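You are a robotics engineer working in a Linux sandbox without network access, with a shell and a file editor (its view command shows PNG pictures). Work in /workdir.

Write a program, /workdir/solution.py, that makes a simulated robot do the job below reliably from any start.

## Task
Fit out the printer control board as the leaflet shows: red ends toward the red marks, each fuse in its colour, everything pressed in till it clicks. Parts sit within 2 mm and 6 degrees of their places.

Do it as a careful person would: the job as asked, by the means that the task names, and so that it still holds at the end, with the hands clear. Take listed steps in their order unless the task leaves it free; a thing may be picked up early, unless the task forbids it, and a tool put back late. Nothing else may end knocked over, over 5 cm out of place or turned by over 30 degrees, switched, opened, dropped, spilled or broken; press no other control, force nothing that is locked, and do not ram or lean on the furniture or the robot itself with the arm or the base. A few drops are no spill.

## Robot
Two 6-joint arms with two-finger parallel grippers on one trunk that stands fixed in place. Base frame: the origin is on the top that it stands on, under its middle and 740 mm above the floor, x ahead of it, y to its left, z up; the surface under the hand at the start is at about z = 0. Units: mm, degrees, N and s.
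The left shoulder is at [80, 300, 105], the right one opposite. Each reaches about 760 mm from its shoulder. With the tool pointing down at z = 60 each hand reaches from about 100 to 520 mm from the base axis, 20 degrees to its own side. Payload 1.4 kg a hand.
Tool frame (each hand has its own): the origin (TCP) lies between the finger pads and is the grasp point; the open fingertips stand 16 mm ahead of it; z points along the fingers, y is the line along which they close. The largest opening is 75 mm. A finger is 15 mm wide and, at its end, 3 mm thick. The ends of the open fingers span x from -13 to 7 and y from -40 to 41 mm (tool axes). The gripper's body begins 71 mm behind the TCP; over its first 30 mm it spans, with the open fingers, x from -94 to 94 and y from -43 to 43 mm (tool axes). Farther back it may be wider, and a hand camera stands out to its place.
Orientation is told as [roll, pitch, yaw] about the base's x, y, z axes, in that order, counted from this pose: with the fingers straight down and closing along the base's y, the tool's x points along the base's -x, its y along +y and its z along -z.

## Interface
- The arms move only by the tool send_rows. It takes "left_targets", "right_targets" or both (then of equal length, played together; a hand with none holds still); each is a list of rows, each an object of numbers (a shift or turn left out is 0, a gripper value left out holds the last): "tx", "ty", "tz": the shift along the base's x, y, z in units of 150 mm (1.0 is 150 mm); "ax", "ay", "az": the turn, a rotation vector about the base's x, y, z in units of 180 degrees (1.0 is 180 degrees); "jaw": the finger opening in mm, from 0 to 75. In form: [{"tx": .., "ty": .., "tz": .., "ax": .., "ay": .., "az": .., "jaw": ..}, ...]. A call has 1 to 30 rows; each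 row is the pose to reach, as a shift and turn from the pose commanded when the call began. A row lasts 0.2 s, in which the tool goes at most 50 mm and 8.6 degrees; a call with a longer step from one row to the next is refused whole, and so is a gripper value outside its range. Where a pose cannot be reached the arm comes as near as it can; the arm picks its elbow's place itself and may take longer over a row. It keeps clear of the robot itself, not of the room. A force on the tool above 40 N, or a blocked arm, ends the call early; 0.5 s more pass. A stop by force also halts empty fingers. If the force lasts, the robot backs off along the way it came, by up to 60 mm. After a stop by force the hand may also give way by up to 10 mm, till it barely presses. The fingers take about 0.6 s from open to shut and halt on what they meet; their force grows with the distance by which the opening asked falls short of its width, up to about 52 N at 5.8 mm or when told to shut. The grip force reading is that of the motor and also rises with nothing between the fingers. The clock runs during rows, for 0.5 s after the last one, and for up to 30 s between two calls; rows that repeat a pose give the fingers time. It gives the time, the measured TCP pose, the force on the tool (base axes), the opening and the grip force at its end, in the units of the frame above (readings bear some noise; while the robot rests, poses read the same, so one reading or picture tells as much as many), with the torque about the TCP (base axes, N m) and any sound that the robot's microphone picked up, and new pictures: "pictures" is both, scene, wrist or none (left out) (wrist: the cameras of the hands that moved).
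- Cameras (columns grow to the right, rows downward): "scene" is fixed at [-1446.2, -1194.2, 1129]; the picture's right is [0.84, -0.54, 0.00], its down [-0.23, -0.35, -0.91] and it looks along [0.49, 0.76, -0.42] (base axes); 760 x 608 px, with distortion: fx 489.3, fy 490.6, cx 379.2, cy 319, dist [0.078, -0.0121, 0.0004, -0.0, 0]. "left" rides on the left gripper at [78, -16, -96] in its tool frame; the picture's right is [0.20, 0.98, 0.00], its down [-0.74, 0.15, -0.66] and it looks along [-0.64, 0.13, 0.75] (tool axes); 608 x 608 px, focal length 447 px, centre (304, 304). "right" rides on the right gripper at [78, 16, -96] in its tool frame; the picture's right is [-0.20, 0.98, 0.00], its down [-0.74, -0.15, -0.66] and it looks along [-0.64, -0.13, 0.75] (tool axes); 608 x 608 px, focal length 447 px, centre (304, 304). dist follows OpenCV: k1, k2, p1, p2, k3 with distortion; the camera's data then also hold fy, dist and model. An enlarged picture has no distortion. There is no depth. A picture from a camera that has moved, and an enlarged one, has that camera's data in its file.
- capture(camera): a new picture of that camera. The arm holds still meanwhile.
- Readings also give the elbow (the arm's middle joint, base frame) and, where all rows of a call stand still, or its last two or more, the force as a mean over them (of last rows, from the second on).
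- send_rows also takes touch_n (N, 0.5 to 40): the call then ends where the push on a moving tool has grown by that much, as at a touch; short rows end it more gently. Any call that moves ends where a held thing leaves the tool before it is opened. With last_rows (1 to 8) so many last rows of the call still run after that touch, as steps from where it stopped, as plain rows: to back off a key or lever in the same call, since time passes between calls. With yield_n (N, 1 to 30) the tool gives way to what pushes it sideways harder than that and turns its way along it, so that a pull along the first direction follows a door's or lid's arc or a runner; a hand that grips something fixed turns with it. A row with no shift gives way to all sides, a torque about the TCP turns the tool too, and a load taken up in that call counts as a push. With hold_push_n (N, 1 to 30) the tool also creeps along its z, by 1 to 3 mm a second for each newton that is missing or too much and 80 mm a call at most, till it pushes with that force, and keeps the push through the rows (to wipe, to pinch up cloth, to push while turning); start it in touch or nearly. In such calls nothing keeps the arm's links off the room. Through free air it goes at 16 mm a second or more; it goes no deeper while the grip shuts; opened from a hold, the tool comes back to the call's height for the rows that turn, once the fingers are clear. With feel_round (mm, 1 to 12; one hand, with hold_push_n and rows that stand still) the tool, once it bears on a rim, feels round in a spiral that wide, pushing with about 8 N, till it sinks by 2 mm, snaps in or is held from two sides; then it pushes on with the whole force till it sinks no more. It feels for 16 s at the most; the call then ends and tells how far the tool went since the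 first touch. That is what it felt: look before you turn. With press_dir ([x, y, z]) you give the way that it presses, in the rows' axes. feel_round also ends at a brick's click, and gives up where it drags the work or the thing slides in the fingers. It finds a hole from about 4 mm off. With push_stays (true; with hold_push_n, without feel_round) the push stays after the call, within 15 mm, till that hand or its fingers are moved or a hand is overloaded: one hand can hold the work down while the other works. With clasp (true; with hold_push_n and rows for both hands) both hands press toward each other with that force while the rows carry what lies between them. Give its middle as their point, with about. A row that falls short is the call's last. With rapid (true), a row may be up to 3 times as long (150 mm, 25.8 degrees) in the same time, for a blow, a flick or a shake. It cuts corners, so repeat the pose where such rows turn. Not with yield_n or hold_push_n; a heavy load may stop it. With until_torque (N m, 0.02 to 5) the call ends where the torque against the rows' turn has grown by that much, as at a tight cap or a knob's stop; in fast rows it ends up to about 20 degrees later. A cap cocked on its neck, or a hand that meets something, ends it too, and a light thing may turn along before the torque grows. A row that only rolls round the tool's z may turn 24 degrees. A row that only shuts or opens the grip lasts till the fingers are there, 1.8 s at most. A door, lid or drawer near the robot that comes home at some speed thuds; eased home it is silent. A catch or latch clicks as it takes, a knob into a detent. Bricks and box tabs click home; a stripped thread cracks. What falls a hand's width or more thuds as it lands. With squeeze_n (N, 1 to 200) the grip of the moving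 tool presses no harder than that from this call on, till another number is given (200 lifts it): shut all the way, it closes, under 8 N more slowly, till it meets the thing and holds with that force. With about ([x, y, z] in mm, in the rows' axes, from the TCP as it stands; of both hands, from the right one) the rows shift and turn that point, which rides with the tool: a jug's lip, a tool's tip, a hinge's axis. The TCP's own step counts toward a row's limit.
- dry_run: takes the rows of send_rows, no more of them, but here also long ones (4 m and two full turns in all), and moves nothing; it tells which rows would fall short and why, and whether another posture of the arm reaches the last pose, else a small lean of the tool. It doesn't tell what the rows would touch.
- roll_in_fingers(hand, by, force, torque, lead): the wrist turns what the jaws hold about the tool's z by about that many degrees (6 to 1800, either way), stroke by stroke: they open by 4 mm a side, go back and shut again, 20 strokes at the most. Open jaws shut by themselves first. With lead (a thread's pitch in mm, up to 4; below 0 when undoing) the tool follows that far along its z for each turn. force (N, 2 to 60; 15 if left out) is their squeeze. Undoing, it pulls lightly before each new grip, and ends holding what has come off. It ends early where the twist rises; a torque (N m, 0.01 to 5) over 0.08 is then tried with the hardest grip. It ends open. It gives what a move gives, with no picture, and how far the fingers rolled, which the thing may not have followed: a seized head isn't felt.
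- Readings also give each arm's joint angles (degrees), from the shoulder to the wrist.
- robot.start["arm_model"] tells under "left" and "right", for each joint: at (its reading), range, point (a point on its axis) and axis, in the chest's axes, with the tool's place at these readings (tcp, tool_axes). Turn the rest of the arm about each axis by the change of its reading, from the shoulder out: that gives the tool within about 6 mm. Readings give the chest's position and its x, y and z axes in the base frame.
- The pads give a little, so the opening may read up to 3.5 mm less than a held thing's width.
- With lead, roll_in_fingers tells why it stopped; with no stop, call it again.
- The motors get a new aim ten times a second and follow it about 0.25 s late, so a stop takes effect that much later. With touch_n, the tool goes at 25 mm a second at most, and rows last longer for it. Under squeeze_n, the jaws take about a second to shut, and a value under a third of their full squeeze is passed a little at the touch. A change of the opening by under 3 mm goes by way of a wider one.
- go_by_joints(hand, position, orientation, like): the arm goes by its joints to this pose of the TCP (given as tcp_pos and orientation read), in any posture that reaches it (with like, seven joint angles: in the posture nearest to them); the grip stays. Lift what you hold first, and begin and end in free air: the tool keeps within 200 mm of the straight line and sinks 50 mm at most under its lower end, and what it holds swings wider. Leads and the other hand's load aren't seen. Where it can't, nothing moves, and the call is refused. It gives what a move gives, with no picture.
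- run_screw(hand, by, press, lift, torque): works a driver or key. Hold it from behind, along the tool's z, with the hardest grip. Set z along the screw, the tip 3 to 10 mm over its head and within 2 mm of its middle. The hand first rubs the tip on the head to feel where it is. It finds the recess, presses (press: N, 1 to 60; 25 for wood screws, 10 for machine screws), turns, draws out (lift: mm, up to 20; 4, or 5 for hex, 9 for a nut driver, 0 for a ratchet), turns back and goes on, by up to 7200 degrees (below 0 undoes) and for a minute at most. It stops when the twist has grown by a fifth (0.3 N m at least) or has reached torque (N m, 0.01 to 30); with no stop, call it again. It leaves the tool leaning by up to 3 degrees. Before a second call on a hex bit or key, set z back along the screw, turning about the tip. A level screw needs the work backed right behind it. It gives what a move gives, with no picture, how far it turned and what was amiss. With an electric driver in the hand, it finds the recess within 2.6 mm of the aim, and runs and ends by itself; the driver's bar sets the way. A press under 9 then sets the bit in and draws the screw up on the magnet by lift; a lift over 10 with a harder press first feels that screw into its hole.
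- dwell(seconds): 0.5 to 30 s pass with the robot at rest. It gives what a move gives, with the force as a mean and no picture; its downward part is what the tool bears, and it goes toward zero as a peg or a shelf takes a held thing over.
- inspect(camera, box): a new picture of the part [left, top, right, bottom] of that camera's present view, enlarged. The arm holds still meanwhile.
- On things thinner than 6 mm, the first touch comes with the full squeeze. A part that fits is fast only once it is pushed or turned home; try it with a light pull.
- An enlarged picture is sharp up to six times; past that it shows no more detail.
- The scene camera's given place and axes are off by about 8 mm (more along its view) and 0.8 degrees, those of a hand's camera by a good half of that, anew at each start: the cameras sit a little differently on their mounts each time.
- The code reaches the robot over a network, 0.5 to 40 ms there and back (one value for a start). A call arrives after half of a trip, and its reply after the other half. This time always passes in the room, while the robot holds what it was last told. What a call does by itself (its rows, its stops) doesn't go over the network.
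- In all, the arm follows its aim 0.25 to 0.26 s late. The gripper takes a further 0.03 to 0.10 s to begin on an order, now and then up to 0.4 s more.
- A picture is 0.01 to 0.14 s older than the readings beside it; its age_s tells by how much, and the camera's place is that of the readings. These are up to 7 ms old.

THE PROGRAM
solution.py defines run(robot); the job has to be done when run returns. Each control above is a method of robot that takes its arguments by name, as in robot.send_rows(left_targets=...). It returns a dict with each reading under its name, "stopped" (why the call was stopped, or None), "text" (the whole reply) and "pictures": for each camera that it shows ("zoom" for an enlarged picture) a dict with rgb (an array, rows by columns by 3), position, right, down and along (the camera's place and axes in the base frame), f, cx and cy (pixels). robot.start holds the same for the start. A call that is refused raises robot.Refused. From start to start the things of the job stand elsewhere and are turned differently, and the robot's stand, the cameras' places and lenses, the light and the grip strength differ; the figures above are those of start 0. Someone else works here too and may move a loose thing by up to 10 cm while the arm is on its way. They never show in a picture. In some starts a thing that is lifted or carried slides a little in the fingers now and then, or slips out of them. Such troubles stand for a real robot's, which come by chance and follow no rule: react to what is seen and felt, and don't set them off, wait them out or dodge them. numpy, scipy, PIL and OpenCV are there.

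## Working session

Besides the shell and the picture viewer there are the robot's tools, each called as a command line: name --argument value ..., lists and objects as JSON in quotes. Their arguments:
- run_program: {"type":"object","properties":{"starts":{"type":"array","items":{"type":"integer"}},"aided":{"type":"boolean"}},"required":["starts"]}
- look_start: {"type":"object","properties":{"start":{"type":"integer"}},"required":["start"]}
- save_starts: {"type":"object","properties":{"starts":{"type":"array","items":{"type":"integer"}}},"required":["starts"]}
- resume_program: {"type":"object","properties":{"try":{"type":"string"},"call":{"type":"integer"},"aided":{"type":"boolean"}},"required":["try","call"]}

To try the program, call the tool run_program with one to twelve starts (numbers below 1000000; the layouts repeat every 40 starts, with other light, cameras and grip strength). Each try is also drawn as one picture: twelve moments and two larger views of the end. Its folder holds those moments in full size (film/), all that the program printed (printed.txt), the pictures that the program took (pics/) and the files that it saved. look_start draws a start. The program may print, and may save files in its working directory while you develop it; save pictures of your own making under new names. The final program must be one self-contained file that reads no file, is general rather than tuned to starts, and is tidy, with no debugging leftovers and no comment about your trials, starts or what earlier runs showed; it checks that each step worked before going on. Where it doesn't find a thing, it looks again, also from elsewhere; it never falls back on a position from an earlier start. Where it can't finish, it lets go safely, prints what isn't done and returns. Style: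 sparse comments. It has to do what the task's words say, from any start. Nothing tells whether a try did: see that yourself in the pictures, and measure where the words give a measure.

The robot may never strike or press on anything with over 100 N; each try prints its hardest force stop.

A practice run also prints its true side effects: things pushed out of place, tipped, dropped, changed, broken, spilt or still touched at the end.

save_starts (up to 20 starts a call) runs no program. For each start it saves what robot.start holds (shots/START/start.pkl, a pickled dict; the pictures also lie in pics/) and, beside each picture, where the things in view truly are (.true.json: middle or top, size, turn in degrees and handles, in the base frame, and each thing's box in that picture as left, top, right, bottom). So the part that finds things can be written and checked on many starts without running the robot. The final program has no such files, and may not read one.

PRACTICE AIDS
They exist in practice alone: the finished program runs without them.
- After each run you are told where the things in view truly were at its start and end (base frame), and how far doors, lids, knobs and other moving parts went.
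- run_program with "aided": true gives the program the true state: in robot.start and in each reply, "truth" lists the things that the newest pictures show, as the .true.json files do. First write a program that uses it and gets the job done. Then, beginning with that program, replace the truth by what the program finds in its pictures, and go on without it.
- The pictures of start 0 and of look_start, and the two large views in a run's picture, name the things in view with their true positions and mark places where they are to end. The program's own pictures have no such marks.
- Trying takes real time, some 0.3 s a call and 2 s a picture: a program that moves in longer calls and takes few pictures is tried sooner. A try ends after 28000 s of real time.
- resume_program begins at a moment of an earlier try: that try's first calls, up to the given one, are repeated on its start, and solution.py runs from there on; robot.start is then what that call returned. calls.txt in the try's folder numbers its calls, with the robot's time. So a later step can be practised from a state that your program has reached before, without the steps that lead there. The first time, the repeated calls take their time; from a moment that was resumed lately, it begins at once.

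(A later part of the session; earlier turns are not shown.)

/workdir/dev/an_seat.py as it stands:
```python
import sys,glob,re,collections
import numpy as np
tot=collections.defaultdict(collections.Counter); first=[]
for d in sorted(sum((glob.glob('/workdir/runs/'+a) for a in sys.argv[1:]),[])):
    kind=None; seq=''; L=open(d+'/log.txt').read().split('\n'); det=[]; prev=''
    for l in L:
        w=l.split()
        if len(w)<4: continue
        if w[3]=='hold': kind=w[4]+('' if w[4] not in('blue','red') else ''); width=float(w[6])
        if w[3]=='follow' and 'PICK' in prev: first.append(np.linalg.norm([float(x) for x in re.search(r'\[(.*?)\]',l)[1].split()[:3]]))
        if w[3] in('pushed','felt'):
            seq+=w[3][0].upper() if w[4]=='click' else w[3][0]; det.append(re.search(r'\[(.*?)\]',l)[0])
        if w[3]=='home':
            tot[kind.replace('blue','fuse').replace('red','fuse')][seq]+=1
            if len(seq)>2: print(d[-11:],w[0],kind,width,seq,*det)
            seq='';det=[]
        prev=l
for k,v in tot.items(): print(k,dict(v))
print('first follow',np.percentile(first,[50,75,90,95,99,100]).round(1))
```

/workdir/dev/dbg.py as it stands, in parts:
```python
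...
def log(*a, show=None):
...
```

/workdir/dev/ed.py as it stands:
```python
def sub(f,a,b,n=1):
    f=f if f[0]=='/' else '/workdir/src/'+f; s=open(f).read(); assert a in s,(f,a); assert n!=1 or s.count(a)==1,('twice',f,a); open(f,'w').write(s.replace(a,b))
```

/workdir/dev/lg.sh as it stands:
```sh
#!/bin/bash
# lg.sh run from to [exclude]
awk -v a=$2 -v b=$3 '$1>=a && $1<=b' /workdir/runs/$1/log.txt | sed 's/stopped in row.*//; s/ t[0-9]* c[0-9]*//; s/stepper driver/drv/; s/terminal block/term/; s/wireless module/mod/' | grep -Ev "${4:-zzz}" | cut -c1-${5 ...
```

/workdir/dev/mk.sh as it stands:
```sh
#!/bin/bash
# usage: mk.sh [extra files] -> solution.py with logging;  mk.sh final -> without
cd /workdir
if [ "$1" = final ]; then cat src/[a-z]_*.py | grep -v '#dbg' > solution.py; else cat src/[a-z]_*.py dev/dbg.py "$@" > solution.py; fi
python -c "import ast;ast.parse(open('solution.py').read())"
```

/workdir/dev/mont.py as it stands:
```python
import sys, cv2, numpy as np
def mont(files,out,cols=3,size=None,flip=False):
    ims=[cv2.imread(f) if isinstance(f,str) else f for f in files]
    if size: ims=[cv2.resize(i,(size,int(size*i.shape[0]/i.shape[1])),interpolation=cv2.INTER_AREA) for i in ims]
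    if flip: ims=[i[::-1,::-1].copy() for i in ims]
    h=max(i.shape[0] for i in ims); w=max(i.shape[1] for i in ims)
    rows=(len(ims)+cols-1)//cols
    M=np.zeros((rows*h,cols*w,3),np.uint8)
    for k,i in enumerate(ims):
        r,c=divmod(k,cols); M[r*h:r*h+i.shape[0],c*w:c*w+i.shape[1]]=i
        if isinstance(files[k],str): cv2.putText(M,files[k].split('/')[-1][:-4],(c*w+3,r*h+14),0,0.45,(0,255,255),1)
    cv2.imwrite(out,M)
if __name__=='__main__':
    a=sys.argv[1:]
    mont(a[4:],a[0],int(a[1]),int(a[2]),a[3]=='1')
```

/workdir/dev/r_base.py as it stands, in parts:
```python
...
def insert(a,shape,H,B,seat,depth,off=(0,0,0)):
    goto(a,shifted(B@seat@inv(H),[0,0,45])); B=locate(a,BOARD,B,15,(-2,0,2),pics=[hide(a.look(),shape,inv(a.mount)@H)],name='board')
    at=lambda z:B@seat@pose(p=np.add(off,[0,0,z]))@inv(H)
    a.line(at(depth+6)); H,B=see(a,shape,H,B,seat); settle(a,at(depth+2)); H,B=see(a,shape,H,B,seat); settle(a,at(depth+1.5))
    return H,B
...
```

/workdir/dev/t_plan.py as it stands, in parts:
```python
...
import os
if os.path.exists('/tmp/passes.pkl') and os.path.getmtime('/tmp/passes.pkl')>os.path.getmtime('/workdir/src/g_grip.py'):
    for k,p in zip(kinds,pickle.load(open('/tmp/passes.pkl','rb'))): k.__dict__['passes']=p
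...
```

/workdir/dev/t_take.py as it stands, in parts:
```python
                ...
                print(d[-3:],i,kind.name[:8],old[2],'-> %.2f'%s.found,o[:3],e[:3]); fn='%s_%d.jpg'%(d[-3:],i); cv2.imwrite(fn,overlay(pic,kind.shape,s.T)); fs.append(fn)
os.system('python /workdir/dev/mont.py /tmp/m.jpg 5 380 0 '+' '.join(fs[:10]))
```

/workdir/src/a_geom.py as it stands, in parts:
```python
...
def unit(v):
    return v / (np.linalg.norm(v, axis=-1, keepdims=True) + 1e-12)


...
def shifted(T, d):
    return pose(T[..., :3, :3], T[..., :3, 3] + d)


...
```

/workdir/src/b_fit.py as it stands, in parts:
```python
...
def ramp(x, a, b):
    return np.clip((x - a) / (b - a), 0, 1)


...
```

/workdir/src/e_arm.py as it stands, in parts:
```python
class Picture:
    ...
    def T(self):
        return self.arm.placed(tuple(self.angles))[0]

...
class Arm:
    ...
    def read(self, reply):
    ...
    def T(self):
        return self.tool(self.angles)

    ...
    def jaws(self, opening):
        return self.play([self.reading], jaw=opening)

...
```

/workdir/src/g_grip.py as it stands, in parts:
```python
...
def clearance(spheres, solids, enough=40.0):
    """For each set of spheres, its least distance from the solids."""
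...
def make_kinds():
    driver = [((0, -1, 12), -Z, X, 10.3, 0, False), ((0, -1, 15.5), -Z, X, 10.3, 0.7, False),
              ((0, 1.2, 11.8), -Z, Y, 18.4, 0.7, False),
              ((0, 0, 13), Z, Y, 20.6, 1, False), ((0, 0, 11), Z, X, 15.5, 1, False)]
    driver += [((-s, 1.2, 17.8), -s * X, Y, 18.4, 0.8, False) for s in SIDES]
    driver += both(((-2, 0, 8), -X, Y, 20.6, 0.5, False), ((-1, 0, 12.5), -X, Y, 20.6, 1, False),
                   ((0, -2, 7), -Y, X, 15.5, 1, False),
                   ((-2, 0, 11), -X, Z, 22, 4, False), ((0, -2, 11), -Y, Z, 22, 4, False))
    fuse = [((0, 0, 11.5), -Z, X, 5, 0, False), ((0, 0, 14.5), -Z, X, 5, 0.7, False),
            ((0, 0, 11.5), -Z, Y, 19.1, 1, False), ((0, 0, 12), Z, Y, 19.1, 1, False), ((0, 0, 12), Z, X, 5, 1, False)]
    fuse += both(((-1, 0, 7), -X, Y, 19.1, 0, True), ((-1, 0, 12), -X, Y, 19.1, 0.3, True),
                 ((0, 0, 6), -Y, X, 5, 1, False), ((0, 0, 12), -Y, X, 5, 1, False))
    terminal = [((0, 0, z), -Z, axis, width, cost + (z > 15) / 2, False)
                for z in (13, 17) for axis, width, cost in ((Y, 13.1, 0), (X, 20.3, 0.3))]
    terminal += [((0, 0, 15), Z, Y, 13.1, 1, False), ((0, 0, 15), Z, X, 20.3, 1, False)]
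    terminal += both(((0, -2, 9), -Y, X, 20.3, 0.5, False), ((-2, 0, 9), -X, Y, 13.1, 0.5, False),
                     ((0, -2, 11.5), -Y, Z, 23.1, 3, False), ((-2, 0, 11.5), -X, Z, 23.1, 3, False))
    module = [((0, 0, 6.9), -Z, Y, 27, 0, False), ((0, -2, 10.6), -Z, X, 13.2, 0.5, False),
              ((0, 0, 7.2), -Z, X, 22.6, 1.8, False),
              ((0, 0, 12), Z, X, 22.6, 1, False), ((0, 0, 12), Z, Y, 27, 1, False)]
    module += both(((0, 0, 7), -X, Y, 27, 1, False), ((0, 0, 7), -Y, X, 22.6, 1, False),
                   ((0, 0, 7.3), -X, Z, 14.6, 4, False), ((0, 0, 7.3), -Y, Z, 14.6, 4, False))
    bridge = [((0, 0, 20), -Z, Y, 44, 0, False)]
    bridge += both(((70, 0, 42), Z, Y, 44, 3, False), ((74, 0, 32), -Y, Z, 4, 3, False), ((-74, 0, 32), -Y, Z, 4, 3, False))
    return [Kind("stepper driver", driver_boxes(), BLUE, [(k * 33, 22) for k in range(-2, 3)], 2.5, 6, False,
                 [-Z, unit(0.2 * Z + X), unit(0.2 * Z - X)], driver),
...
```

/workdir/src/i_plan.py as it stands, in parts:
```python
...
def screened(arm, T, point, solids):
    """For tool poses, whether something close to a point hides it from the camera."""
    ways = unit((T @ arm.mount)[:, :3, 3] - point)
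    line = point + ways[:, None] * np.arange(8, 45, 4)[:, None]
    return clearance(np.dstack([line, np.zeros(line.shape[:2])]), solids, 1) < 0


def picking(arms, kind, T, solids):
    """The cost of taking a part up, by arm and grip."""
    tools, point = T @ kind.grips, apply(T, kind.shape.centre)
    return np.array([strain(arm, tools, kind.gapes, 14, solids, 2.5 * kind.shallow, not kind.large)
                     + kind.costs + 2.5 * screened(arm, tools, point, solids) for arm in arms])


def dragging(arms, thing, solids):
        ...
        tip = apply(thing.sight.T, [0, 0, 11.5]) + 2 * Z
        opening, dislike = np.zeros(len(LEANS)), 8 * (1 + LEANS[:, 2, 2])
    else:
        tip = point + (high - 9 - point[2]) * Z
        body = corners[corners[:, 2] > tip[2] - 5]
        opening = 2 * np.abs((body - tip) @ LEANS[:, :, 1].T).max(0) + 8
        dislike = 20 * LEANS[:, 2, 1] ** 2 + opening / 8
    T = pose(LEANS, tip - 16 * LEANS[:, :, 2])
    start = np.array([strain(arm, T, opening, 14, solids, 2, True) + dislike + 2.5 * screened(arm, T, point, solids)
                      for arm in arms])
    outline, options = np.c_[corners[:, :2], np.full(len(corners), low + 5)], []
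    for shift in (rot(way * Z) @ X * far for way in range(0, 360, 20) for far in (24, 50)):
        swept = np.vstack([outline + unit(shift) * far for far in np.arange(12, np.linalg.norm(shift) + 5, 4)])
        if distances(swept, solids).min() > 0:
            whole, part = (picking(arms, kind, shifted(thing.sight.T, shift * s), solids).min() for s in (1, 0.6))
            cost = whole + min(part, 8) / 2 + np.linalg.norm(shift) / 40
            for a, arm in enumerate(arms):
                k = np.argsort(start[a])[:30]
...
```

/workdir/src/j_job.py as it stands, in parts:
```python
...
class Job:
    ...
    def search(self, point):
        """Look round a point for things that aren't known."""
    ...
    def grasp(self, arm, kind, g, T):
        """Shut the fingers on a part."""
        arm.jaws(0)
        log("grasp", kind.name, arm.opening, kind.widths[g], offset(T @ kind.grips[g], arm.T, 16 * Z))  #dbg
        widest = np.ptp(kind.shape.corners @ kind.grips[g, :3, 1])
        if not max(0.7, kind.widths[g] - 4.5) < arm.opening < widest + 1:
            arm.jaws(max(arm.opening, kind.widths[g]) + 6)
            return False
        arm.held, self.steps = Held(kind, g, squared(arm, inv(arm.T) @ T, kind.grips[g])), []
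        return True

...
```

View /tmp/m.png

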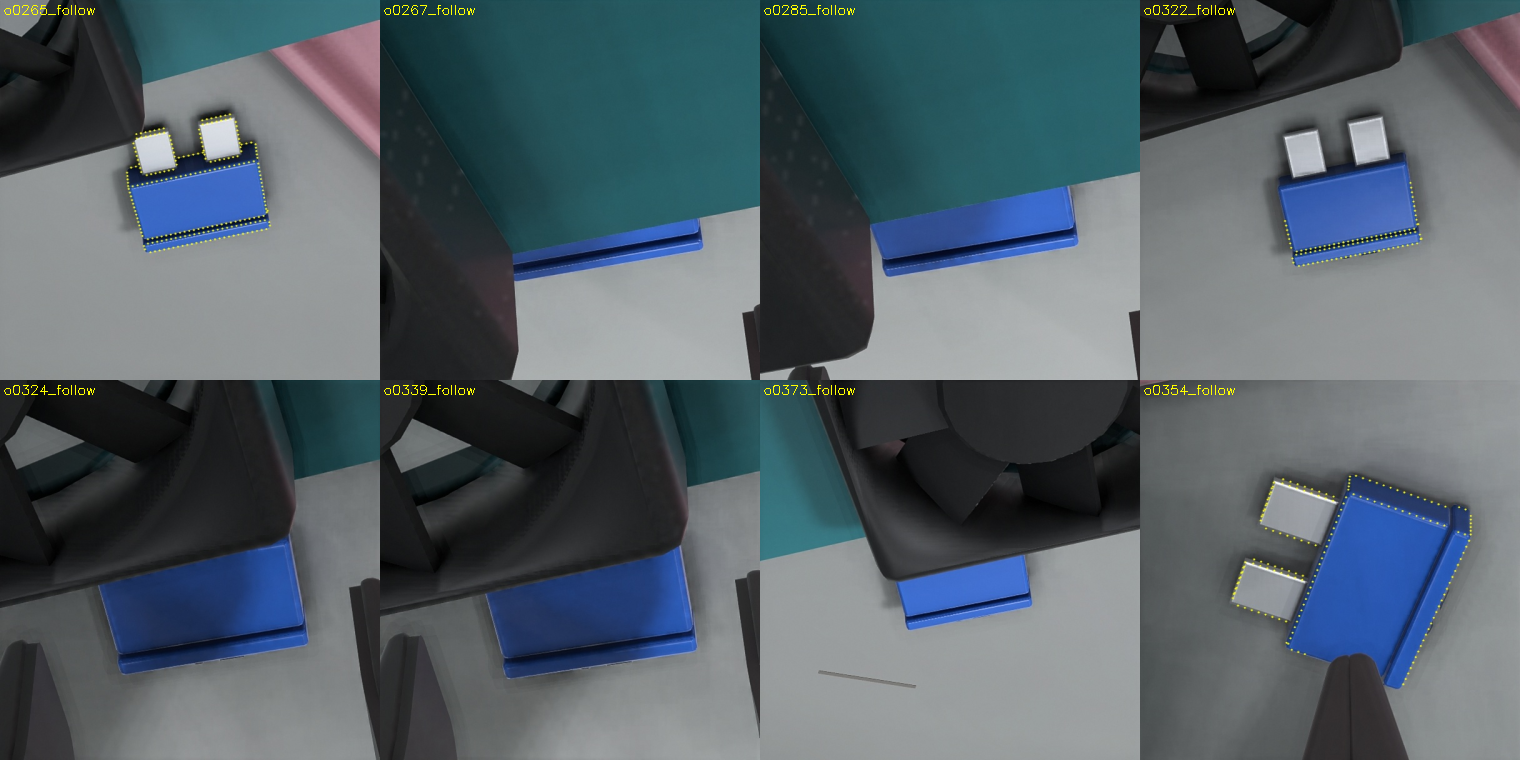

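```bash
cd /workdir; dev/lg.sh 041_start131 468 575 | cut -c1-170 | head -70; echo; dev/lg.sh 041_start131 225 236| cut -c1-150;  dev/lg.sh 041_start131 328 337| cut -c1-150
```

```text
468 board [ 0.8 1.9 0.8 0. -0.1 -0.2] 0.89
468 confirm [ 0.1 0. 0.1 0.5 -0.8 0.1] 0.66
468 PICK mod [438. -48.3 7.4] right 18 13.20 0.50 [-0. -0. -1.]
470 follow mod [-3.3 -0.8 -1.7 -0.2 -0.1 0.3] 0.81 0.31 0.81
472 follow mod [-0.3 -1.3 -0.7 0.1 0.4 -0.1] 0.82 0.53 0.82
478 follow mod [ 0.4 0.6 0. 0. -0.2 -0.1] 0.82 0.60 0.82
478 down [ 0.7 1.6 -0.6] None
480 grasp mod 21.20 13.20 [-0.4 -1.1 0.5 0. 0.1 -0. ]
482 ! () 
482 SETBACK the mod has slipped out (None 
487 board [ 1.5 0. 1.1 0.3 -0.1 -0.1] 0.87
492 candidates (([437. -52.] {1}))
494 recognise [430.3 -44.5 10. ] (mod 0.72)
496 recognise [431.2 -41.4 7.4] (mod 0.84)
496 identified [440. -49.2 7.5] (mod [-0. 0. 1.] 51.00 0.84)
496 PICK mod [440. -49.2 7.5] right 18 13.20 0.50 [-0. -0. -1.]
499 follow mod [-6.4 -1.9 -1.4 -0.3 -0.4 0.1] 0.81 0.29 0.81
501 follow mod [ 0.1 -0.5 -1. -0.2 -0.1 -0.3] 0.83 0.43 0.83
504 follow mod [-0.5 0.3 -0.3 0.2 -0.1 -0.2] 0.84 0.55 0.84
504 down [ 0. -1.5 -0.8] None
507 grasp mod 21.00 13.20 [ 0.9 -2.1 -1.4 0.5 0.5 0.4]
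510 hold mod 21.00 [ 1.5 0.1 1.3 0.6 0. -0. ] 0.91
510 STEP seat right 0.50 [ 74. -26. 41.1]
511 ! (heard: thud) 
511 SETBACK the arm was stopped on its way (None 
514 board [ 1.1 -0.2 0.5 0.3 -0.2 0. ] 0.86
519 candidates (([407. -55.] {1}) ([455. -68.] {1}))
522 tray [ 0.8 1.5 0. -0. -0. 0.2] 0.80
522 recognise [455. -64.7 10. ] (mod 0.81)
522 identified [445.9 -67.1 7.4] (mod [-0. -0. -1.] 96.51 0.81)
525 tray [ 2.4 -5.5 0. 0. -0. -0.1] 0.67
525 recognise [457.5 -65.9 12. ] (mod 0.88)
525 identified [448.7 -66.4 7.4] (mod [ 0. 0. -1.] 96.82 0.88)
525 PICK mod [445.9 -67.1 7.4] right 59 22.60 1.06 [ 0.2 0. -1. ]
528 follow mod [-3.6 -1.2 2.8 0.4 -0. 0. ] 0.90 0.78 0.90
530 follow mod [-0.7 0. -0.4 -0.2 0.2 0.1] 0.88 0.74 0.88
536 follow mod [ 1.9 -0.9 0.2 0.1 -0.2 -0.1] 0.92 0.77 0.92
536 down [ 0.1 -1.4 -1.5] None
539 grasp mod 21.00 22.60 [-1.4 0.7 -0.7 0. -0.1 0. ]
542 hold mod 21.00 [ 0.8 0.1 0.7 0.3 -0.2 -0.1] 0.96
542 STEP pass right 5.13 5
545 hold mod 21.00 [ 0. 0. -0. -0.1 0.1 -0.1] 0.96
546 follow mod [ 0.4 1.1 1.7 -0.7 0.8 -0.4] 0.83 0.58 0.66
549 follow mod [ 0.7 -0.7 0.1 -0. 0.2 0.1] 0.89 0.57 0.64
552 grasp mod 25.90 27.00 [-0.8 -0.7 -0.3 -0.1 -0.1 -0. ]
556 hold mod 25.90 [-0.9 0.1 -2. 0. -0.2 -0.2] 0.96
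556 STEP seat left 0.06 [ 74. -26. 41.1]
558 hold mod 25.90 [ 0.1 -0. -0.1 0.2 0.3 0.2] 0.87
559 board [ 0.5 -0.6 0.2 -0.4 -0.5 -0.1] 0.94
562 hold mod 25.90 [-0.2 0. 0.2 -0.2 0. -0.1] 0.67
562 board [ 1. -1.3 -0.6 0.1 0.1 -0.1] 0.92
564 aim [ 0.3 -0.5 0.5 -0. 0.2 0.3]
565 ! (heard: snap) 
565 pushed click [-0.5 0.2 2.6] [-2.5 6. -5.1]
566 home [-0.1 0.4 -0.2] [ 0.7 -2.1 12.2]
568 let go 31.70 [0.4 0.1 1.7]
571 board [-1.1 1.1 0.8 0.1 0. 0.3] 0.91
571 confirm [-0.1 -0.2 0.5 0.3 0.3 0.2] 0.64
571 PICK fan bridge [ 439.6 -317.3 32.3] right 1 44 0.00 [-0. -0. -1.]
574 follow fan bridge [ 0.1 5.3 -10.7 1.4 0. 0.1] 0.93 0.72 0.93

225 board [ 0.8 -0.3 -0.2 -0.3 -0.1 0.1] 0.96
225 confirm [-0.1 -0.4 0.7 0.6 0. -0.2] 0.82
225 PICK drv [570.9 403.8 11. ] left 45 18.40 0.96 [ 0.2 0.3 -0.9]
228 follow drv [ -1. 6.8 -10.3 1.5 -0.3 0.3] 0.90 0.79 0.90
230 follow drv [-0. 0.5 -0.1 -0. 0. -0. ] 0.03 0.16 0.03
230 SETBACK the drv is no longer as it was (None None)
234 board [ 0.1 0.4 -0.4 -0.5 -0.4 -0.3] 0.85
329 follow blue fuse [-0.4 -0.2 0.6 -0. 0.7 -0.1] 0.94 0.77 0.94
331 ! (row 4: the arm would meet the robot's body; short by 4.0 mm and 0.0 degrees) 
332 follow blue fuse [-0.2 -0.3 -0.3 -0.1 0.3 -0.2] 0.93 0.74 0.93
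332 down [0. 0.2 0.8] 
333 grasp blue fuse 17.80 19.10 [ 0.3 1.1 0.9 -0.1 0.3 -0.1]
336 hold blue fuse 17.80 [ 0.4 -0.1 0. 0.1 -0.1 -0.1] 0.89
336 STEP pass right 7.02 0
```

```bash
cd /workdir; dev/lg.sh 041_start126 503 530 | cut -c1-150; echo; dev/lg.sh 041_start137 303 325 | cut -c1-150; echo; dev/lg.sh 041_start138 210 240 | cut -c1-150; cd dev; OMP_NUM_THREADS=1 python an_seat.py '041_*' | tail -30
```

```text
505 PICK mod [179.9 0.1 6.9] left 0 27.00 0.00 [ 0. 0. -1.]
508 follow mod [ 1.5 -1.2 -0.1 -2.1 -4.7 0.3] 0.51 0.24 0.51
508 SETBACK the mod is no longer as it was (None None)
510 board [-1.1 1.2 -1.3 0.2 -0.7 0.1] 0.88
515 candidates (([181. -1.] {1}))
517 recognise [178.8 11.1 10. ] (mod 0.61)
519 recognise [180.9 11.5 8.5] (mod 0.57)
521 recognise [177.4 9.7 8.5] (mod 0.64)
521 identified [177.6 -1.5 7.4] (mod [0. 0. 1.] 0.72 0.64)
521 PICK mod [177.6 -1.5 7.4] right 1 27.00 0.00 [ 0. 0. -1.]
523 follow mod [ 2.8 1.8 -1. -0.5 1.5 -0. ] 0.73 0.64 0.73
525 follow mod [ 0.1 -0.3 0.4 0.1 0.1 -0.1] 0.84 0.16 0.84
528 follow mod [-0.1 0.2 -0.2 0. 0. 0. ] 0.86 0.07 0.86
528 down [ 0.4 -0.6 1.7] None
530 grasp mod 25.80 27.00 [-0.4 0.1 0.9 -0.3 0.3 -0.1]

303 board [ 0.2 -0.1 -0.4 0. 0. -0.1] 0.93
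303 confirm [ 0. 0.1 0.4 -0.6 0. 0.3] 0.85
303 PICK drv [583.7 171.7 11.1] left 42 18.40 0.96 [ 0.4 -0. -0.9]
306 follow drv [-1.7 -1.9 -2.4 -0. 0.7 0.3] 0.93 0.74 0.93
308 follow drv [ 0. -0. 0. -0. -0. -0.] 0.00 -0.53 0.00
308 SETBACK the drv is no longer as it was (None None)
312 board [ 2.4 0.6 0.6 0. 0.2 -0.1] 0.89
316 candidates (([586. 173.] {2}) ([641. 222.] {1, 2}))
318 recognise [641.1 222.2 12. ] (drv 0.74)
321 recognise [641. 221. 11.1] (drv 0.82)
321 identified [639.9 220.9 11.1] (drv [-0. -0. 1.] 166.58 0.82)
323 identified [585.6 173.4 10. ] None
323 PICK drv [639.9 220.9 11.1] left 46 18.40 1.28 [ 0.6 -0.1 -0.8]
325 follow drv [-1.9 -1.6 -2.6 -0.1 0.8 0.4] 0.92 0.72 0.92

212 board [-0.2 -0.5 0.2 -0.2 0.2 -0.2] 0.97
212 confirm [ 0.1 -0.3 0.6 0.3 0. 0.3] 0.81
212 PICK drv [433.1 18.1 11. ] right 2 10.30 0.14 [-0.1 0.2 -1. ]
215 follow drv [0.4 1.1 0.9 0.2 0.4 0.4] 0.90 0.52 0.90
217 follow drv [1.2 2.6 0.8 0. 0.2 0.2] 0.96 0.53 0.96
219 ! (row 1: joint 4 at its end (1 is at the shoulder); short by 6.0 mm and 2.0 degrees) 
221 SETBACK the fingers didn't get round the part (None 
225 board [ 2. 3.4 -0.9 0.1 0. 0. ] 0.08
225 find board [316.7 15.7 39.6] None
228 board [ 1.3 -0.4 -0.1 -0.2 -0.5 -0. ] 0.88
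233 candidates (([433. 22.] {2}))
235 recognise [432.7 16.4 10. ] (drv 0.88)
235 identified [430.1 15.6 11.1] (drv [-0. -0. 1.] 27.92 0.88)
235 PICK drv [424.9 -50. 11.1] right 0 10.30 0.55 [-0. -0. -1.]
238 follow drv [ 0.3 -0.7 -0.7 0.2 -0.5 0.4] 0.95 0.58 0.95
240 follow drv [ 0.9 2. 0.3 -0.2 -0. 0.2] 0.91 0.42 0.91
41_start121 487 wireless 12.6 pppF [ 0.2 -0.4 6.9] [ 0.2 -0.1 5.2] [ 0.6 -0.9 8.4] [-1.2 -3.2 0.8]
41_start125 158 stepper 9.3 pppF [ 0.3 -0.8 6.3] [0.6 1. 4.3] [-1.7 -0.4 7.1] [ 0.5 -1. 1.2]
41_start125 398 terminal 12.0 pfP [-1.3 -0.4 5.4] [ 0.1 -0.3 2.9] [ 0.6 -0.9 0.3]
41_start126 351 blue 4.4 ppP [-0.4 0.7 4.7] [-0.4 0.6 8.1] [-0. 1.3 1.7]
41_start126 424 red 4.3 ppP [-0.2 0.5 6.1] [-1. 0.4 7.3] [-0.4 1.2 1.5]
41_start127 362 blue 4.5 ppF [-0.5 0.8 6.6] [-0.7 -0.4 3.3] [-1. -0.2 -0.6]
41_start127 421 red 4.2 pppF [-0.3 0.6 4.8] [0.3 1.1 7.8] [-0.5 0.4 6.3] [-2.3 0.4 -0.5]
41_start131 220 stepper 14.1 ppP [-1. -0.1 4.9] [-1.6 0.4 6.7] [-0.7 0.4 0.1]
41_start132 473 blue 3.8 pppF [-0. 0.1 4.5] [ 0.1 -0.8 8. ] [-0.3 0.6 4.7] [-0.7 0.9 -0.6]
41_start136 435 wireless 25.4 ppF [ 0.3 -0.9 6.4] [-0.9 -0. 4.9] [-0.4 -0.6 -0.1]
41_start138 570 wireless 25.9 ppF [ 0.1 -0.4 6.2] [-0.2 -0.9 4.5] [ 0.2 -1. 0. ]
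stepper {'P': 55, 'pppF': 1, 'pF': 1, 'pP': 2, 'ppP': 1}
fuse {'pF': 11, 'P': 7, 'ppP': 2, 'ppF': 1, 'pppF': 2}
terminal {'P': 21, 'pfP': 1}
wireless {'pppF': 1, 'pF': 6, 'P': 2, 'ppF': 2}
fan {'P': 9, 'pF': 2}
first follow [ 2.8  4.2  6.5  8.3 11.5 12.4]
```

```bash
cd /workdir; cat src/c_parts.py; for w in "wireless module .* 13.20" "stepper driver .* 10.30" "stepper driver .* 18.40" "terminal block .* 13.10" "fuse .* 5.00"; do echo "== $w"; grep -h "grasp .*$w " runs/0{29,3?,4?}_*/log.txt | sed 's/.*grasp [a-z]* [a-z]* //' | cut -d' ' -f1 | awk '{print int($1+0.5)}' | sort -n | uniq -c | tr '\n' ';'; echo; done
```

```text
# ---------------------------------------------------------------- the board and its parts
# A part's origin lies under the middle of its pins, its red end toward +y. The board's lies on the table.

PCB = 39.6
LEAN = np.radians(63)  # of the leaflet
SIDES = (-1, 1)


def pins(x, z0=0.0, height=6.0):
    return [box(GOLD, (0.6, 0.6, height), z0, s * x, (k - 3.5) * 2.54) for s in SIDES for k in range(8)]


def driver_boxes():
    return ([box(PALE, (15.3, 17.0, 1.6), 8.4, y=-1.65), box(RED, (15.5, 3.5, 1.8), 8.3, y=8.6, bevel=0.1),
             box(RED, (9.0, 3.6, 5.4), 10.0, y=8.6, bevel=0.4), box(BLUE, (10.3, 14.0, 3.2), 10.0, y=-1.0, bevel=0.1)]
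            + [box(BLUE, (0.95, 14.0, 8.8), 13.2, k * 2.34, -1.0, 0.15) for k in range(-2, 3)]
            + [box(DARK, (2.4, 20.2, 2.4), 6.0, s * 6.35) for s in SIDES] + pins(6.35))


def fuse_boxes(colour):
    return ([box(colour, (5.0, 19.1, 2.0), 17.0, bevel=0.4), box(colour, (3.9, 18.9, 10.5), 6.5, bevel=0.5)]
            + [box(PALE, (0.8, 5.15, 6.5), 0.0, y=s * 4.65) for s in SIDES])


def terminal_boxes():
    return ([box(GREEN, (20.3, 13.0, 15.0), 8.0, bevel=0.6), box(GREEN, (19.7, 7.6, 8.0), 0.0, bevel=0.3)]
            + [box(DARK, (3.2, 0.1, 4.0), 12.0, (k - 1.5) * 5.08, s * 6.52) for k in range(4) for s in SIDES]
            + [box(PALE, (3.1, 3.1, 0.1), 23.0, (k - 1.5) * 5.08) for k in range(4)])


def module_boxes():
    return ([box(DARK, (22.4, 23.4, 1.6), 8.4, y=-1.7), box(RED, (22.6, 3.5, 1.8), 8.3, y=11.75),
             box(PALE, (13.2, 18.0, 4.6), 10.0, y=-2.0, bevel=0.5)]
            + [box(DARK, (2.5, 20.3, 2.4), 6.0, s * 9.0) for s in SIDES] + pins(9.0))


def bridge_boxes():
    return ([box(TEAL, (206, 44, 4), 30, bevel=0.2)]
            + [box(TEAL, (14, 44, 30), 0, s * 96, bevel=0.2) for s in SIDES]
            + [box(DARK, (40, 40, 10), 34, s * 40, bevel=1.5) for s in SIDES])


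def board_boxes():
    boxes = [box(GREEN, (210, 104, 1.6), PCB - 1.6), box(DARK, (14, 14, 1.6), PCB, 11, -7),
             box(RED, (8.1, 22.1, 8.5), PCB, -78, -27, 0.2), box(BLUE, (8.1, 22.1, 8.5), PCB, -46, -27, 0.2)]
    for x, y, half, mark, ahead in [(k * 33, 22, 6.35, 18, 16.5) for k in range(-2, 3)] + [(74, -26, 9, 22, 18.6)]:
        boxes += [box(DARK, (5.2, 23.2, 8.5), PCB, x + s * half, y, 0.1) for s in SIDES]
        boxes += [box(RED, (mark, 5.6, 0.1), PCB, x, y + ahead)]
    boxes += [box(GREEN, (24.5, 12.5, 8.5), PCB, x, -30, 0.2) for x in (-8, 31)]
    boxes += [box(GOLD, (6, 6, 13), PCB, s * 96, 22, 2.9) for s in SIDES]
    return boxes + [box(NONE, (6, 6, 7), PCB, (k - 1.5) * 33, 45) for k in range(4)]
== wireless module .* 13.20
      1 12;      1 13;      1 17;      9 21;
== stepper driver .* 10.30
    121 9;     49 10;     23 14;
== stepper driver .* 18.40
     21 17;      5 18;      4 20;
== terminal block .* 13.10
     68 12;
== fuse .* 5.00
      1 0;      1 3;     64 4;     12 5;      2 8;      1 9;      1 10;
```

```bash
cd /workdir; cat > /tmp/b.py <<'EOF'
import glob,re
for d in sorted(glob.glob('/workdir/runs/0[34]?_*')):
    try: L=open(d+'/log.txt').read().split('\n')
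    except: continue
    for i,l in enumerate(L):
        m=re.search(r'grasp (\w+) \w+ ([\d.]+) ([\d.]+) (.*)',l)
        if m and float(m[2])>float(m[3])+1.2:
            out=[]
            for x in L[i+1:]:
                if 'PICK' in x or 'DRAG' in x: break
                for k in ('pushed click','pushed','felt click','felt','SETBACK','STEP put','STEP pass','thud'):
                    if k in x: out.append(k if k!='SETBACK' else x.split('SETBACK')[1][:35]); break
            print(d[-13:],l.split()[0],m[1],m[2],m[3],m[4][:16],out)
EOF
python /tmp/b.py
```

```text
s/031_start36 124 stepper 13.90 10.30 [-0.1 -0.5 0.3 0 ['pushed']
s/031_start36 204 stepper 17.40 14.00 [ 1.5 -0.8 0.6 0 ['pushed', 'pushed', 'pushed', 'pushed', 'pushed', 'pushed']
s/035_start49 234 stepper 19.80 18.40 [-0.9 0.4 0.8 -0 ['STEP put']
s/038_start40 309 stepper 13.80 10.30 [-0.4 -0.1 0.8 - ['pushed click']
s/038_start40 502 wireless 21.10 13.20 [-0.8 0.2 0.4 -0 ['pushed', 'felt click']
s/038_start42 300 stepper 13.80 10.30 [-0.4 1. -0.9 -0 ['STEP put']
s/038_start55 119 stepper 13.80 10.30 [ 0.1 -0.2 0.6 - ['pushed click']
s/038_start55 551 wireless 21.10 13.20 [ 0.2 0.7 2.4 -0 ['pushed', 'felt click']
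s/038_start71 495 wireless 21.00 13.20 [-1. -0.6 -0.2 - ['pushed', 'felt click']
s/038_start74 146 stepper 14.30 10.30 [ 0.1 0.3 2.4 0. ['pushed click']
s/038_start74 246 stepper 19.70 18.40 [ 0.5 0.3 1.1 0. ['pushed', 'felt', 'pushed', 'felt', 'pushed', 'felt', " the stepper driver doesn't go in (", 'STEP put']
/040_start104 206 stepper 13.90 10.30 [ 0.6 -0.3 0.6 0 ['pushed click']
/040_start104 297 blue 10.10 5.00 [-0. -0.3 1. 0.2 [" the other hand didn't get the blue", 'STEP pass', " the other hand didn't get the blue", 'STEP pass', " the other hand didn't get the blue", 'STEP pass', " the other hand didn't get the blue", 'STEP pass', 'pushed', 'felt click']
/040_start104 317 blue 9.30 5.00 [-0.5 -0.4 0.4 0 [" the other hand didn't get the blue", 'STEP pass', " the other hand didn't get the blue", 'STEP pass', " the other hand didn't get the blue", 'STEP pass', 'pushed', 'felt click']
/040_start104 339 blue 8.20 5.00 [ 0.2 -0.4 0.8 0 [" the other hand didn't get the blue", 'STEP pass', " the other hand didn't get the blue", 'STEP pass', 'pushed', 'felt click']
/040_start104 358 blue 8.20 5.00 [-1.4 0.1 0. 0.  [" the other hand didn't get the blue", 'STEP pass', 'pushed', 'felt click']
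s/040_start83 524 wireless 17.30 13.20 [-0.1 1.3 0. -0. ['STEP put']
s/040_start86 176 stepper 14.30 10.30 [ 1.4 -0.4 2.6 - ['pushed click']
s/040_start86 253 stepper 13.80 10.30 [-0.4 1.2 1.4 0. ['pushed click']
s/040_start92 151 stepper 14.20 10.30 [-0.3 -0.2 0.8 0 ['pushed', 'pushed click']
s/040_start92 187 stepper 14.00 10.30 [-0.4 -0.7 1.3 - ['pushed click']
s/040_start95 115 stepper 14.30 10.30 [ 0.9 -0.7 1.2 0 ['pushed', 'pushed click']
s/040_start95 505 wireless 20.80 13.20 [ 0.3 -0.6 0.1 - ['pushed', 'pushed', 'felt click']
/041_start121 136 stepper 13.90 10.30 [ 0.3 -0.5 1. 0. ['pushed click']
/041_start121 248 stepper 13.90 10.30 [-0.4 0.5 0.6 0. ['STEP put']
/041_start121 459 wireless 21.20 13.20 [-1.8 0.2 -0.2 - ['pushed', 'pushed', 'pushed', 'felt click']
/041_start127 259 stepper 14.10 10.30 [ 1.1 -0.2 1.1 - ['STEP put']
/041_start128 212 stepper 13.90 10.30 [ 1. 0.7 1. -0.1 ['pushed', 'pushed click']
/041_start130 125 stepper 14.40 10.30 [ 0.5 -0.7 1.6 - ['pushed click']
/041_start130 179 stepper 14.00 10.30 [ 1.2 0.4 1.8 0. ['pushed click']
/041_start131 168 stepper 14.00 10.30 [-0.7 0.3 1. 0.3 ['STEP put']
/041_start131 190 stepper 14.10 10.30 [ 0.5 0.2 1.4 -0 ['pushed', 'pushed', 'pushed click']
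/041_start131 251 stepper 14.40 10.30 [ 0.3 0.8 0.5 -0 ['STEP put']
/041_start131 480 wireless 21.20 13.20 [-0.4 -1.1 0.5 0 [' the wireless module has slipped ou']
/041_start131 507 wireless 21.00 13.20 [ 0.9 -2.1 -1.4  ['thud', ' the arm was stopped on its way (No']
/041_start132 170 stepper 14.30 10.30 [ 1. -0.5 1.1 0. ['pushed click']
/041_start136 198 stepper 13.90 10.30 [ 0.5 -0.2 1.8 0 ['pushed click']
/041_start137 181 stepper 13.80 10.30 [ 0.8 -0.6 0.7 0 ['pushed click']
/041_start137 551 wireless 21.30 13.20 [ 0.4 -0.1 1.1 - ['pushed', 'felt click']
/041_start139 410 wireless 21.20 13.20 [ 1.1 -0.5 1. 0. ['pushed', 'felt click']
```

```bash
cd /workdir; cat > /tmp/e1.py <<'EOF'
import sys; sys.path.insert(0,'/workdir/dev')
from ed import sub
sub('g_grip.py','((0, -1, 12), -Z, X, 10.3, 0, False)','((0, -1, 12.7), -Z, X, 10.3, 0, False)')
sub('g_grip.py','((0, -2, 10.6), -Z, X, 13.2, 0.5, False)','((0, -2, 11.2), -Z, X, 13.2, 0.8, False)')
sub('j_job.py','''        arm.jaws(0)
        log("grasp", kind.name''','''        arm.jaws(0)
        if arm.opening > kind.widths[g] + 2 and kind.grips[g, 2, 2] < -0.6:  # the tips have caught a wider step below
            log("regrasp", kind.name, arm.opening, kind.widths[g])  #dbg
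            arm.jaws(arm.opening + 5)
            arm.line(shifted(arm.T, -2.2 * T[:3, 2] * np.sign(kind.grips[g, 2, 2])))
            arm.jaws(0)
        log("grasp", kind.name''')
sub('j_job.py','-2.2 * T[:3, 2] * np.sign(kind.grips[g, 2, 2])','2.2 * T[:3, 2]')
sub('i_plan.py','''    """For tool poses, whether something close to a point hides it from the camera."""
    ways = unit((T @ arm.mount)[:, :3, 3] - point)
    line = point + ways[:, None] * np.arange(8, 45, 4)[:, None]
    return clearance(np.dstack([line, np.zeros(line.shape[:2])]), solids, 1) < 0
''','''    """For tool poses, the cost of having a point hidden from the camera."""
    far = np.arange(8, 110, 4)
    line = point + unit((T @ arm.mount)[:, None, :3, 3] - point) * far[:, None]
    spheres = np.dstack([line, np.broadcast_to(5 * ramp(far, 25, 45), line.shape[:2])])
    return sum(2.5 * (clearance(part, solids, 1) < 0) for part in (spheres[:, far < 30], spheres[:, far > 30]))
''')
sub('i_plan.py','''kind.costs + 2.5 * screened(''','''kind.costs + screened(''')
sub('i_plan.py','''dislike + 2.5 * screened(arm, T, point, solids)
                      for arm in arms])''','''dislike + screened(arm, T, point, solids) for arm in arms])''')
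EOF
python /tmp/e1.py; cd runs/041_start126; ls o05[01]* o052*; python /workdir/dev/mont.py /tmp/m.png 3 450 0 o0508_follow.jpg o0523_follow.jpg o0525_follow.jpg; cd /workdir; sed -n 120,230p src/f_find.py
```

```text
o0500_hold.jpg
o0508_follow.jpg
o0510_board.jpg
o0523_follow.jpg
o0525_follow.jpg
o0528_follow.jpg
    inks = []
    for pic in pics:
        r, g, _ = cv2.split(cv2.blur(pic.rgb, (7, 7)) * pic.arm.balance)
        ink = (ramp((g - r) / (g + r + 10), 0.02, 0.07) - 0.2) * (pic.hidden == 0)
        inks.append(cv2.copyMakeBorder(ink[1:-1, 1:-1], 1, 1, 1, 1, cv2.BORDER_CONSTANT, value=0))
    best = np.array([480.0, 0, 0])
    for span, step in (((120, 360, 12), (10, 15, 4)), ((12, 18, 4), (3, 3, 1))):
        grid = best + np.array(list(itertools.product(*(np.arange(-a, a + 1, b) for a, b in zip(span, step)))))
        placed = points @ spin(2, -grid[:, 2]) + (grid * [1, 1, 0])[:, None]
        best = grid[sum(sample(ink, pic.pixel(placed).clip(-9, 999)) @ sign for pic, ink in zip(pics, inks)).argmax()]
    return pose(rot(best[2] * Z), best * [1, 1, 0])


def spot_trays(pics):
    """The poses of the pink trays, their long sides along y."""
    x, y = np.meshgrid(np.arange(0, 700, 2.0), np.arange(-800, 800, 2.0))
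    ground, votes = np.dstack([x, y, 0 * x + 12]), 0 * x
    for pic in pics:
        uv = pic.pixel(ground).clip(-9, 999)
        votes += (sample(pic.maps[PINK], uv) - 100.0) * pic.sees(uv)
        pic.trim()
    mask = cv2.morphologyEx((votes > 0).astype(np.uint8), cv2.MORPH_OPEN, np.ones((5, 5)))
    mask = cv2.morphologyEx(mask, cv2.MORPH_CLOSE, np.ones((35, 35)))
    trays = []
    for outline in cv2.findContours(mask, cv2.RETR_EXTERNAL, cv2.CHAIN_APPROX_SIMPLE)[0]:
        if cv2.contourArea(outline) > 6000:
            (u, v), _, yaw = cv2.minAreaRect(outline)
            trays.append(pose(rot(((yaw + 45) % 90 - 45) * Z), [2 * u, 2 * v - 800, 0]))
    return trays


def tray_in(pic, T):
    """A tray's pose, made to agree with as much of its lip as a picture shows."""
    spread = doubt(T, (15, 15, 0.1), (0.05, 0.05, 2))
    sight = max((Sight(*fit(TRAY, T @ pose(p=(x, y, 0)), [pic], (20, 12, 6, 3, 2, 1.5), T, spread))
                 for x, y in ((0, 0), (15, 15), (-15, -15))), key=lambda s: s.found)
    log("tray", offset(T, sight.T, TRAY.centre), sight.found, show=(pic, TRAY, sight.T)) if sight.found else 0  #dbg
    return level(sight.T) if sight.found > 0.35 else T


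def resting(shape, down, yaw, floor, point):
    """The pose in which a shape lies on a floor with one of its directions down, its middle over a point."""
    R = rot(yaw * Z) @ turn_onto(down, -Z)
    middle = R @ shape.centre
    return pose(R, [point[0] - middle[0], point[1] - middle[1], floor - (shape.corners @ R[2]).min()])


def recognise(kinds, pic, point, floor, slack):
    """Which of the kinds lies near a point, and how; or None."""
    results, uv = [], pic.pixel(point)
    for downs, step in ((FACES, 15), (SLANTS, 20)):
        for kind in kinds:
            shape, poses = kind.shape, []
            for down in (d for d in downs if not kind.symmetric or d[0] + 0.1 * d[1] >= 0):
                height = apply(resting(shape, down, 0, floor, point), shape.centre)[2]
                poses += [resting(shape, down, yaw, floor, pic.point(uv, height)) for yaw in range(0, 360, step)]
            patch = Patch(pic, shape, point, slack)
            results += [(*r, kind) for r in best_fits(shape, pic, patch, poses, 4, kind.reaches, (9, 9, 2.5), 15)]
        _, share, sight, kind = max(results, key=lambda r: r[0] * (1 + 0.08 * r[2].T[2, 2]))
        if sight.found > 0.7 and share > 0.55:
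            break
    if sight.found < 0.45 or share < 0.35:
        return None
    height, ray = apply(sight.T, kind.shape.corners)[..., 2].min() - floor, sight.T[:3, 3] - pic.T[:3, 3]
    if height < 4.5:  # distance is what one picture tells least well
        sight = sight._replace(T=shifted(sight.T, -ray * height / ray[2]))
    return kind, sight


def follow(pic, kind, sight, slack, solids):
    """A new sight of a part within some mm of an earlier one, and how well its colours agree.

    The solids round it, which may hide some of it, are taken to have moved with it."""
    spread, results = sight.spread + doubt(sight.T, slack / 5, slack / 8), []
    for _ in range(2):
        patch = Patch(pic, kind.shape, apply(sight.T, kind.shape.centre), slack)
        new = Sight(*fit(kind.shape, patch.slide(sight.T)[2], [pic], kind.reaches, sight.T, spread))
        results.append((new, patch.slide(new.T)[1]))
        if new.found > 0.8:
            break
        pic.screen(kind.shape, new.T, solids @ sight.T @ inv(new.T))
    new, share = max(results, key=lambda result: result[0].found)
    log("follow", kind.name, offset(sight.T, new.T, kind.shape.centre), new.found, share, results[0][0].found, show=(pic, kind.shape, new.T))  #dbg
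    return new, share


def loose_patches(pic, known):
    """Places of small coloured patches that known shapes don't account for, with the kinds' colours in them."""
    expected = np.zeros_like(pic.hidden)
    for shape, T in known:
        expected = np.maximum(expected, pic.drawing(shape, T))
    margin = pic.f / 70
    masks = {c: coloured(pic, c) & (grow(expected == c, margin) == 0) for c in (RED, BLUE)}
    masks[GREEN] = coloured(pic, GREEN) & (grow(expected > 0, 2.5 * margin) == 0)
    whole = 1 - grow(1 - grow(np.any(list(masks.values()), 0), margin / 2), margin / 2)
    for pixels, area, point in blobs(pic, whole, 12):
        if 25 < area < 900:
            yield point, {c for c, mask in masks.items() if (mask & pixels).sum() > 0.1 * pixels.sum()}


def nearest_patch(pic, point, colours, known):
    """The place of the patch of some colours that lies nearest to a point in a picture; or None."""
    if TEAL in colours:
        places = [(area, p) for _, area, p in blobs(pic, grow(coloured(pic, TEAL), 3), 30) if area > 700]
        return max(places, key=lambda place: place[0])[1] if places else None
    places = [pic.point(pic.pixel(p), point[2]) for p, seen in loose_patches(pic, known) if seen & colours]
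    return min(places, key=lambda p: np.linalg.norm(p - point), default=None)
```

View /tmp/m.png

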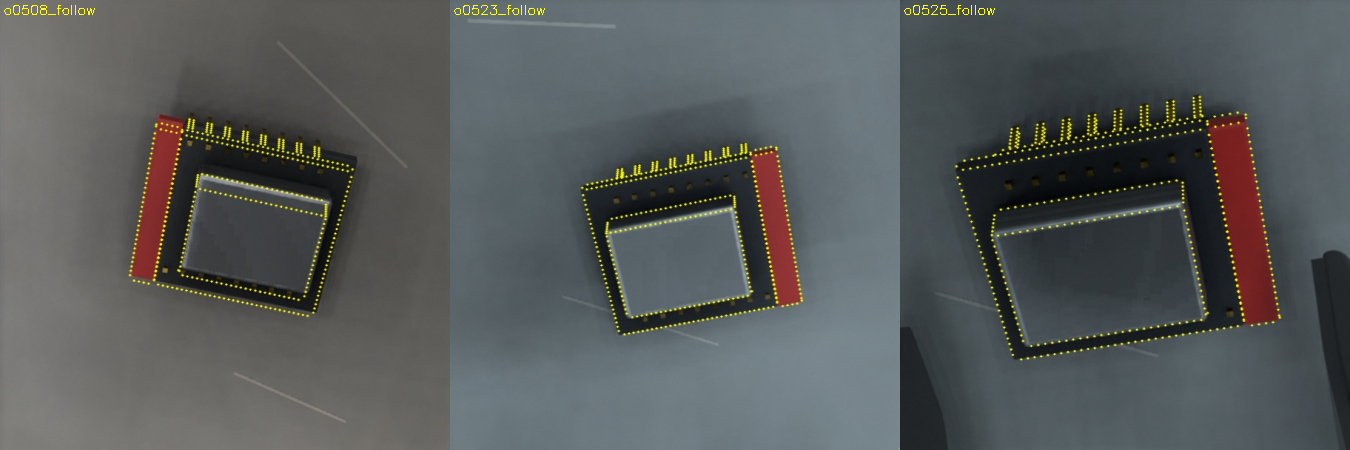

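```bash
cd /workdir; dev/mk.sh; cd dev; OMP_NUM_THREADS=1 timeout 500 python t_plan.py 12 6 2>&1 | tail -30 | cut -c1-170; df -h /workdir | tail -1; du -sh /workdir/runs
```

```text
12 3s ste:Lsea0 ste:Lsea1 ste:Lsea0 ste:Lsea0 ste:Lsea0 DRAG ('right', array([ 0.,  0., -1.]), np.float64(0.0), 0, array([ 12., -21.,   0.])) blu:NONE(pick 0 seat 440) at
6 5s ste:Lput5 ste:Lsea0 ste:Lsea0 ste:Lsea1 ste:Lsea0 DRAG ('right', array([ 0.,  0., -1.]), np.float64(0.0), 0, array([ 4., 24.,  0.])) blu:NONE(pick 0 seat 442) at [ 3
/dev/vda        252G  8.6G   73G  11% /
6.8G	/workdir/runs
```

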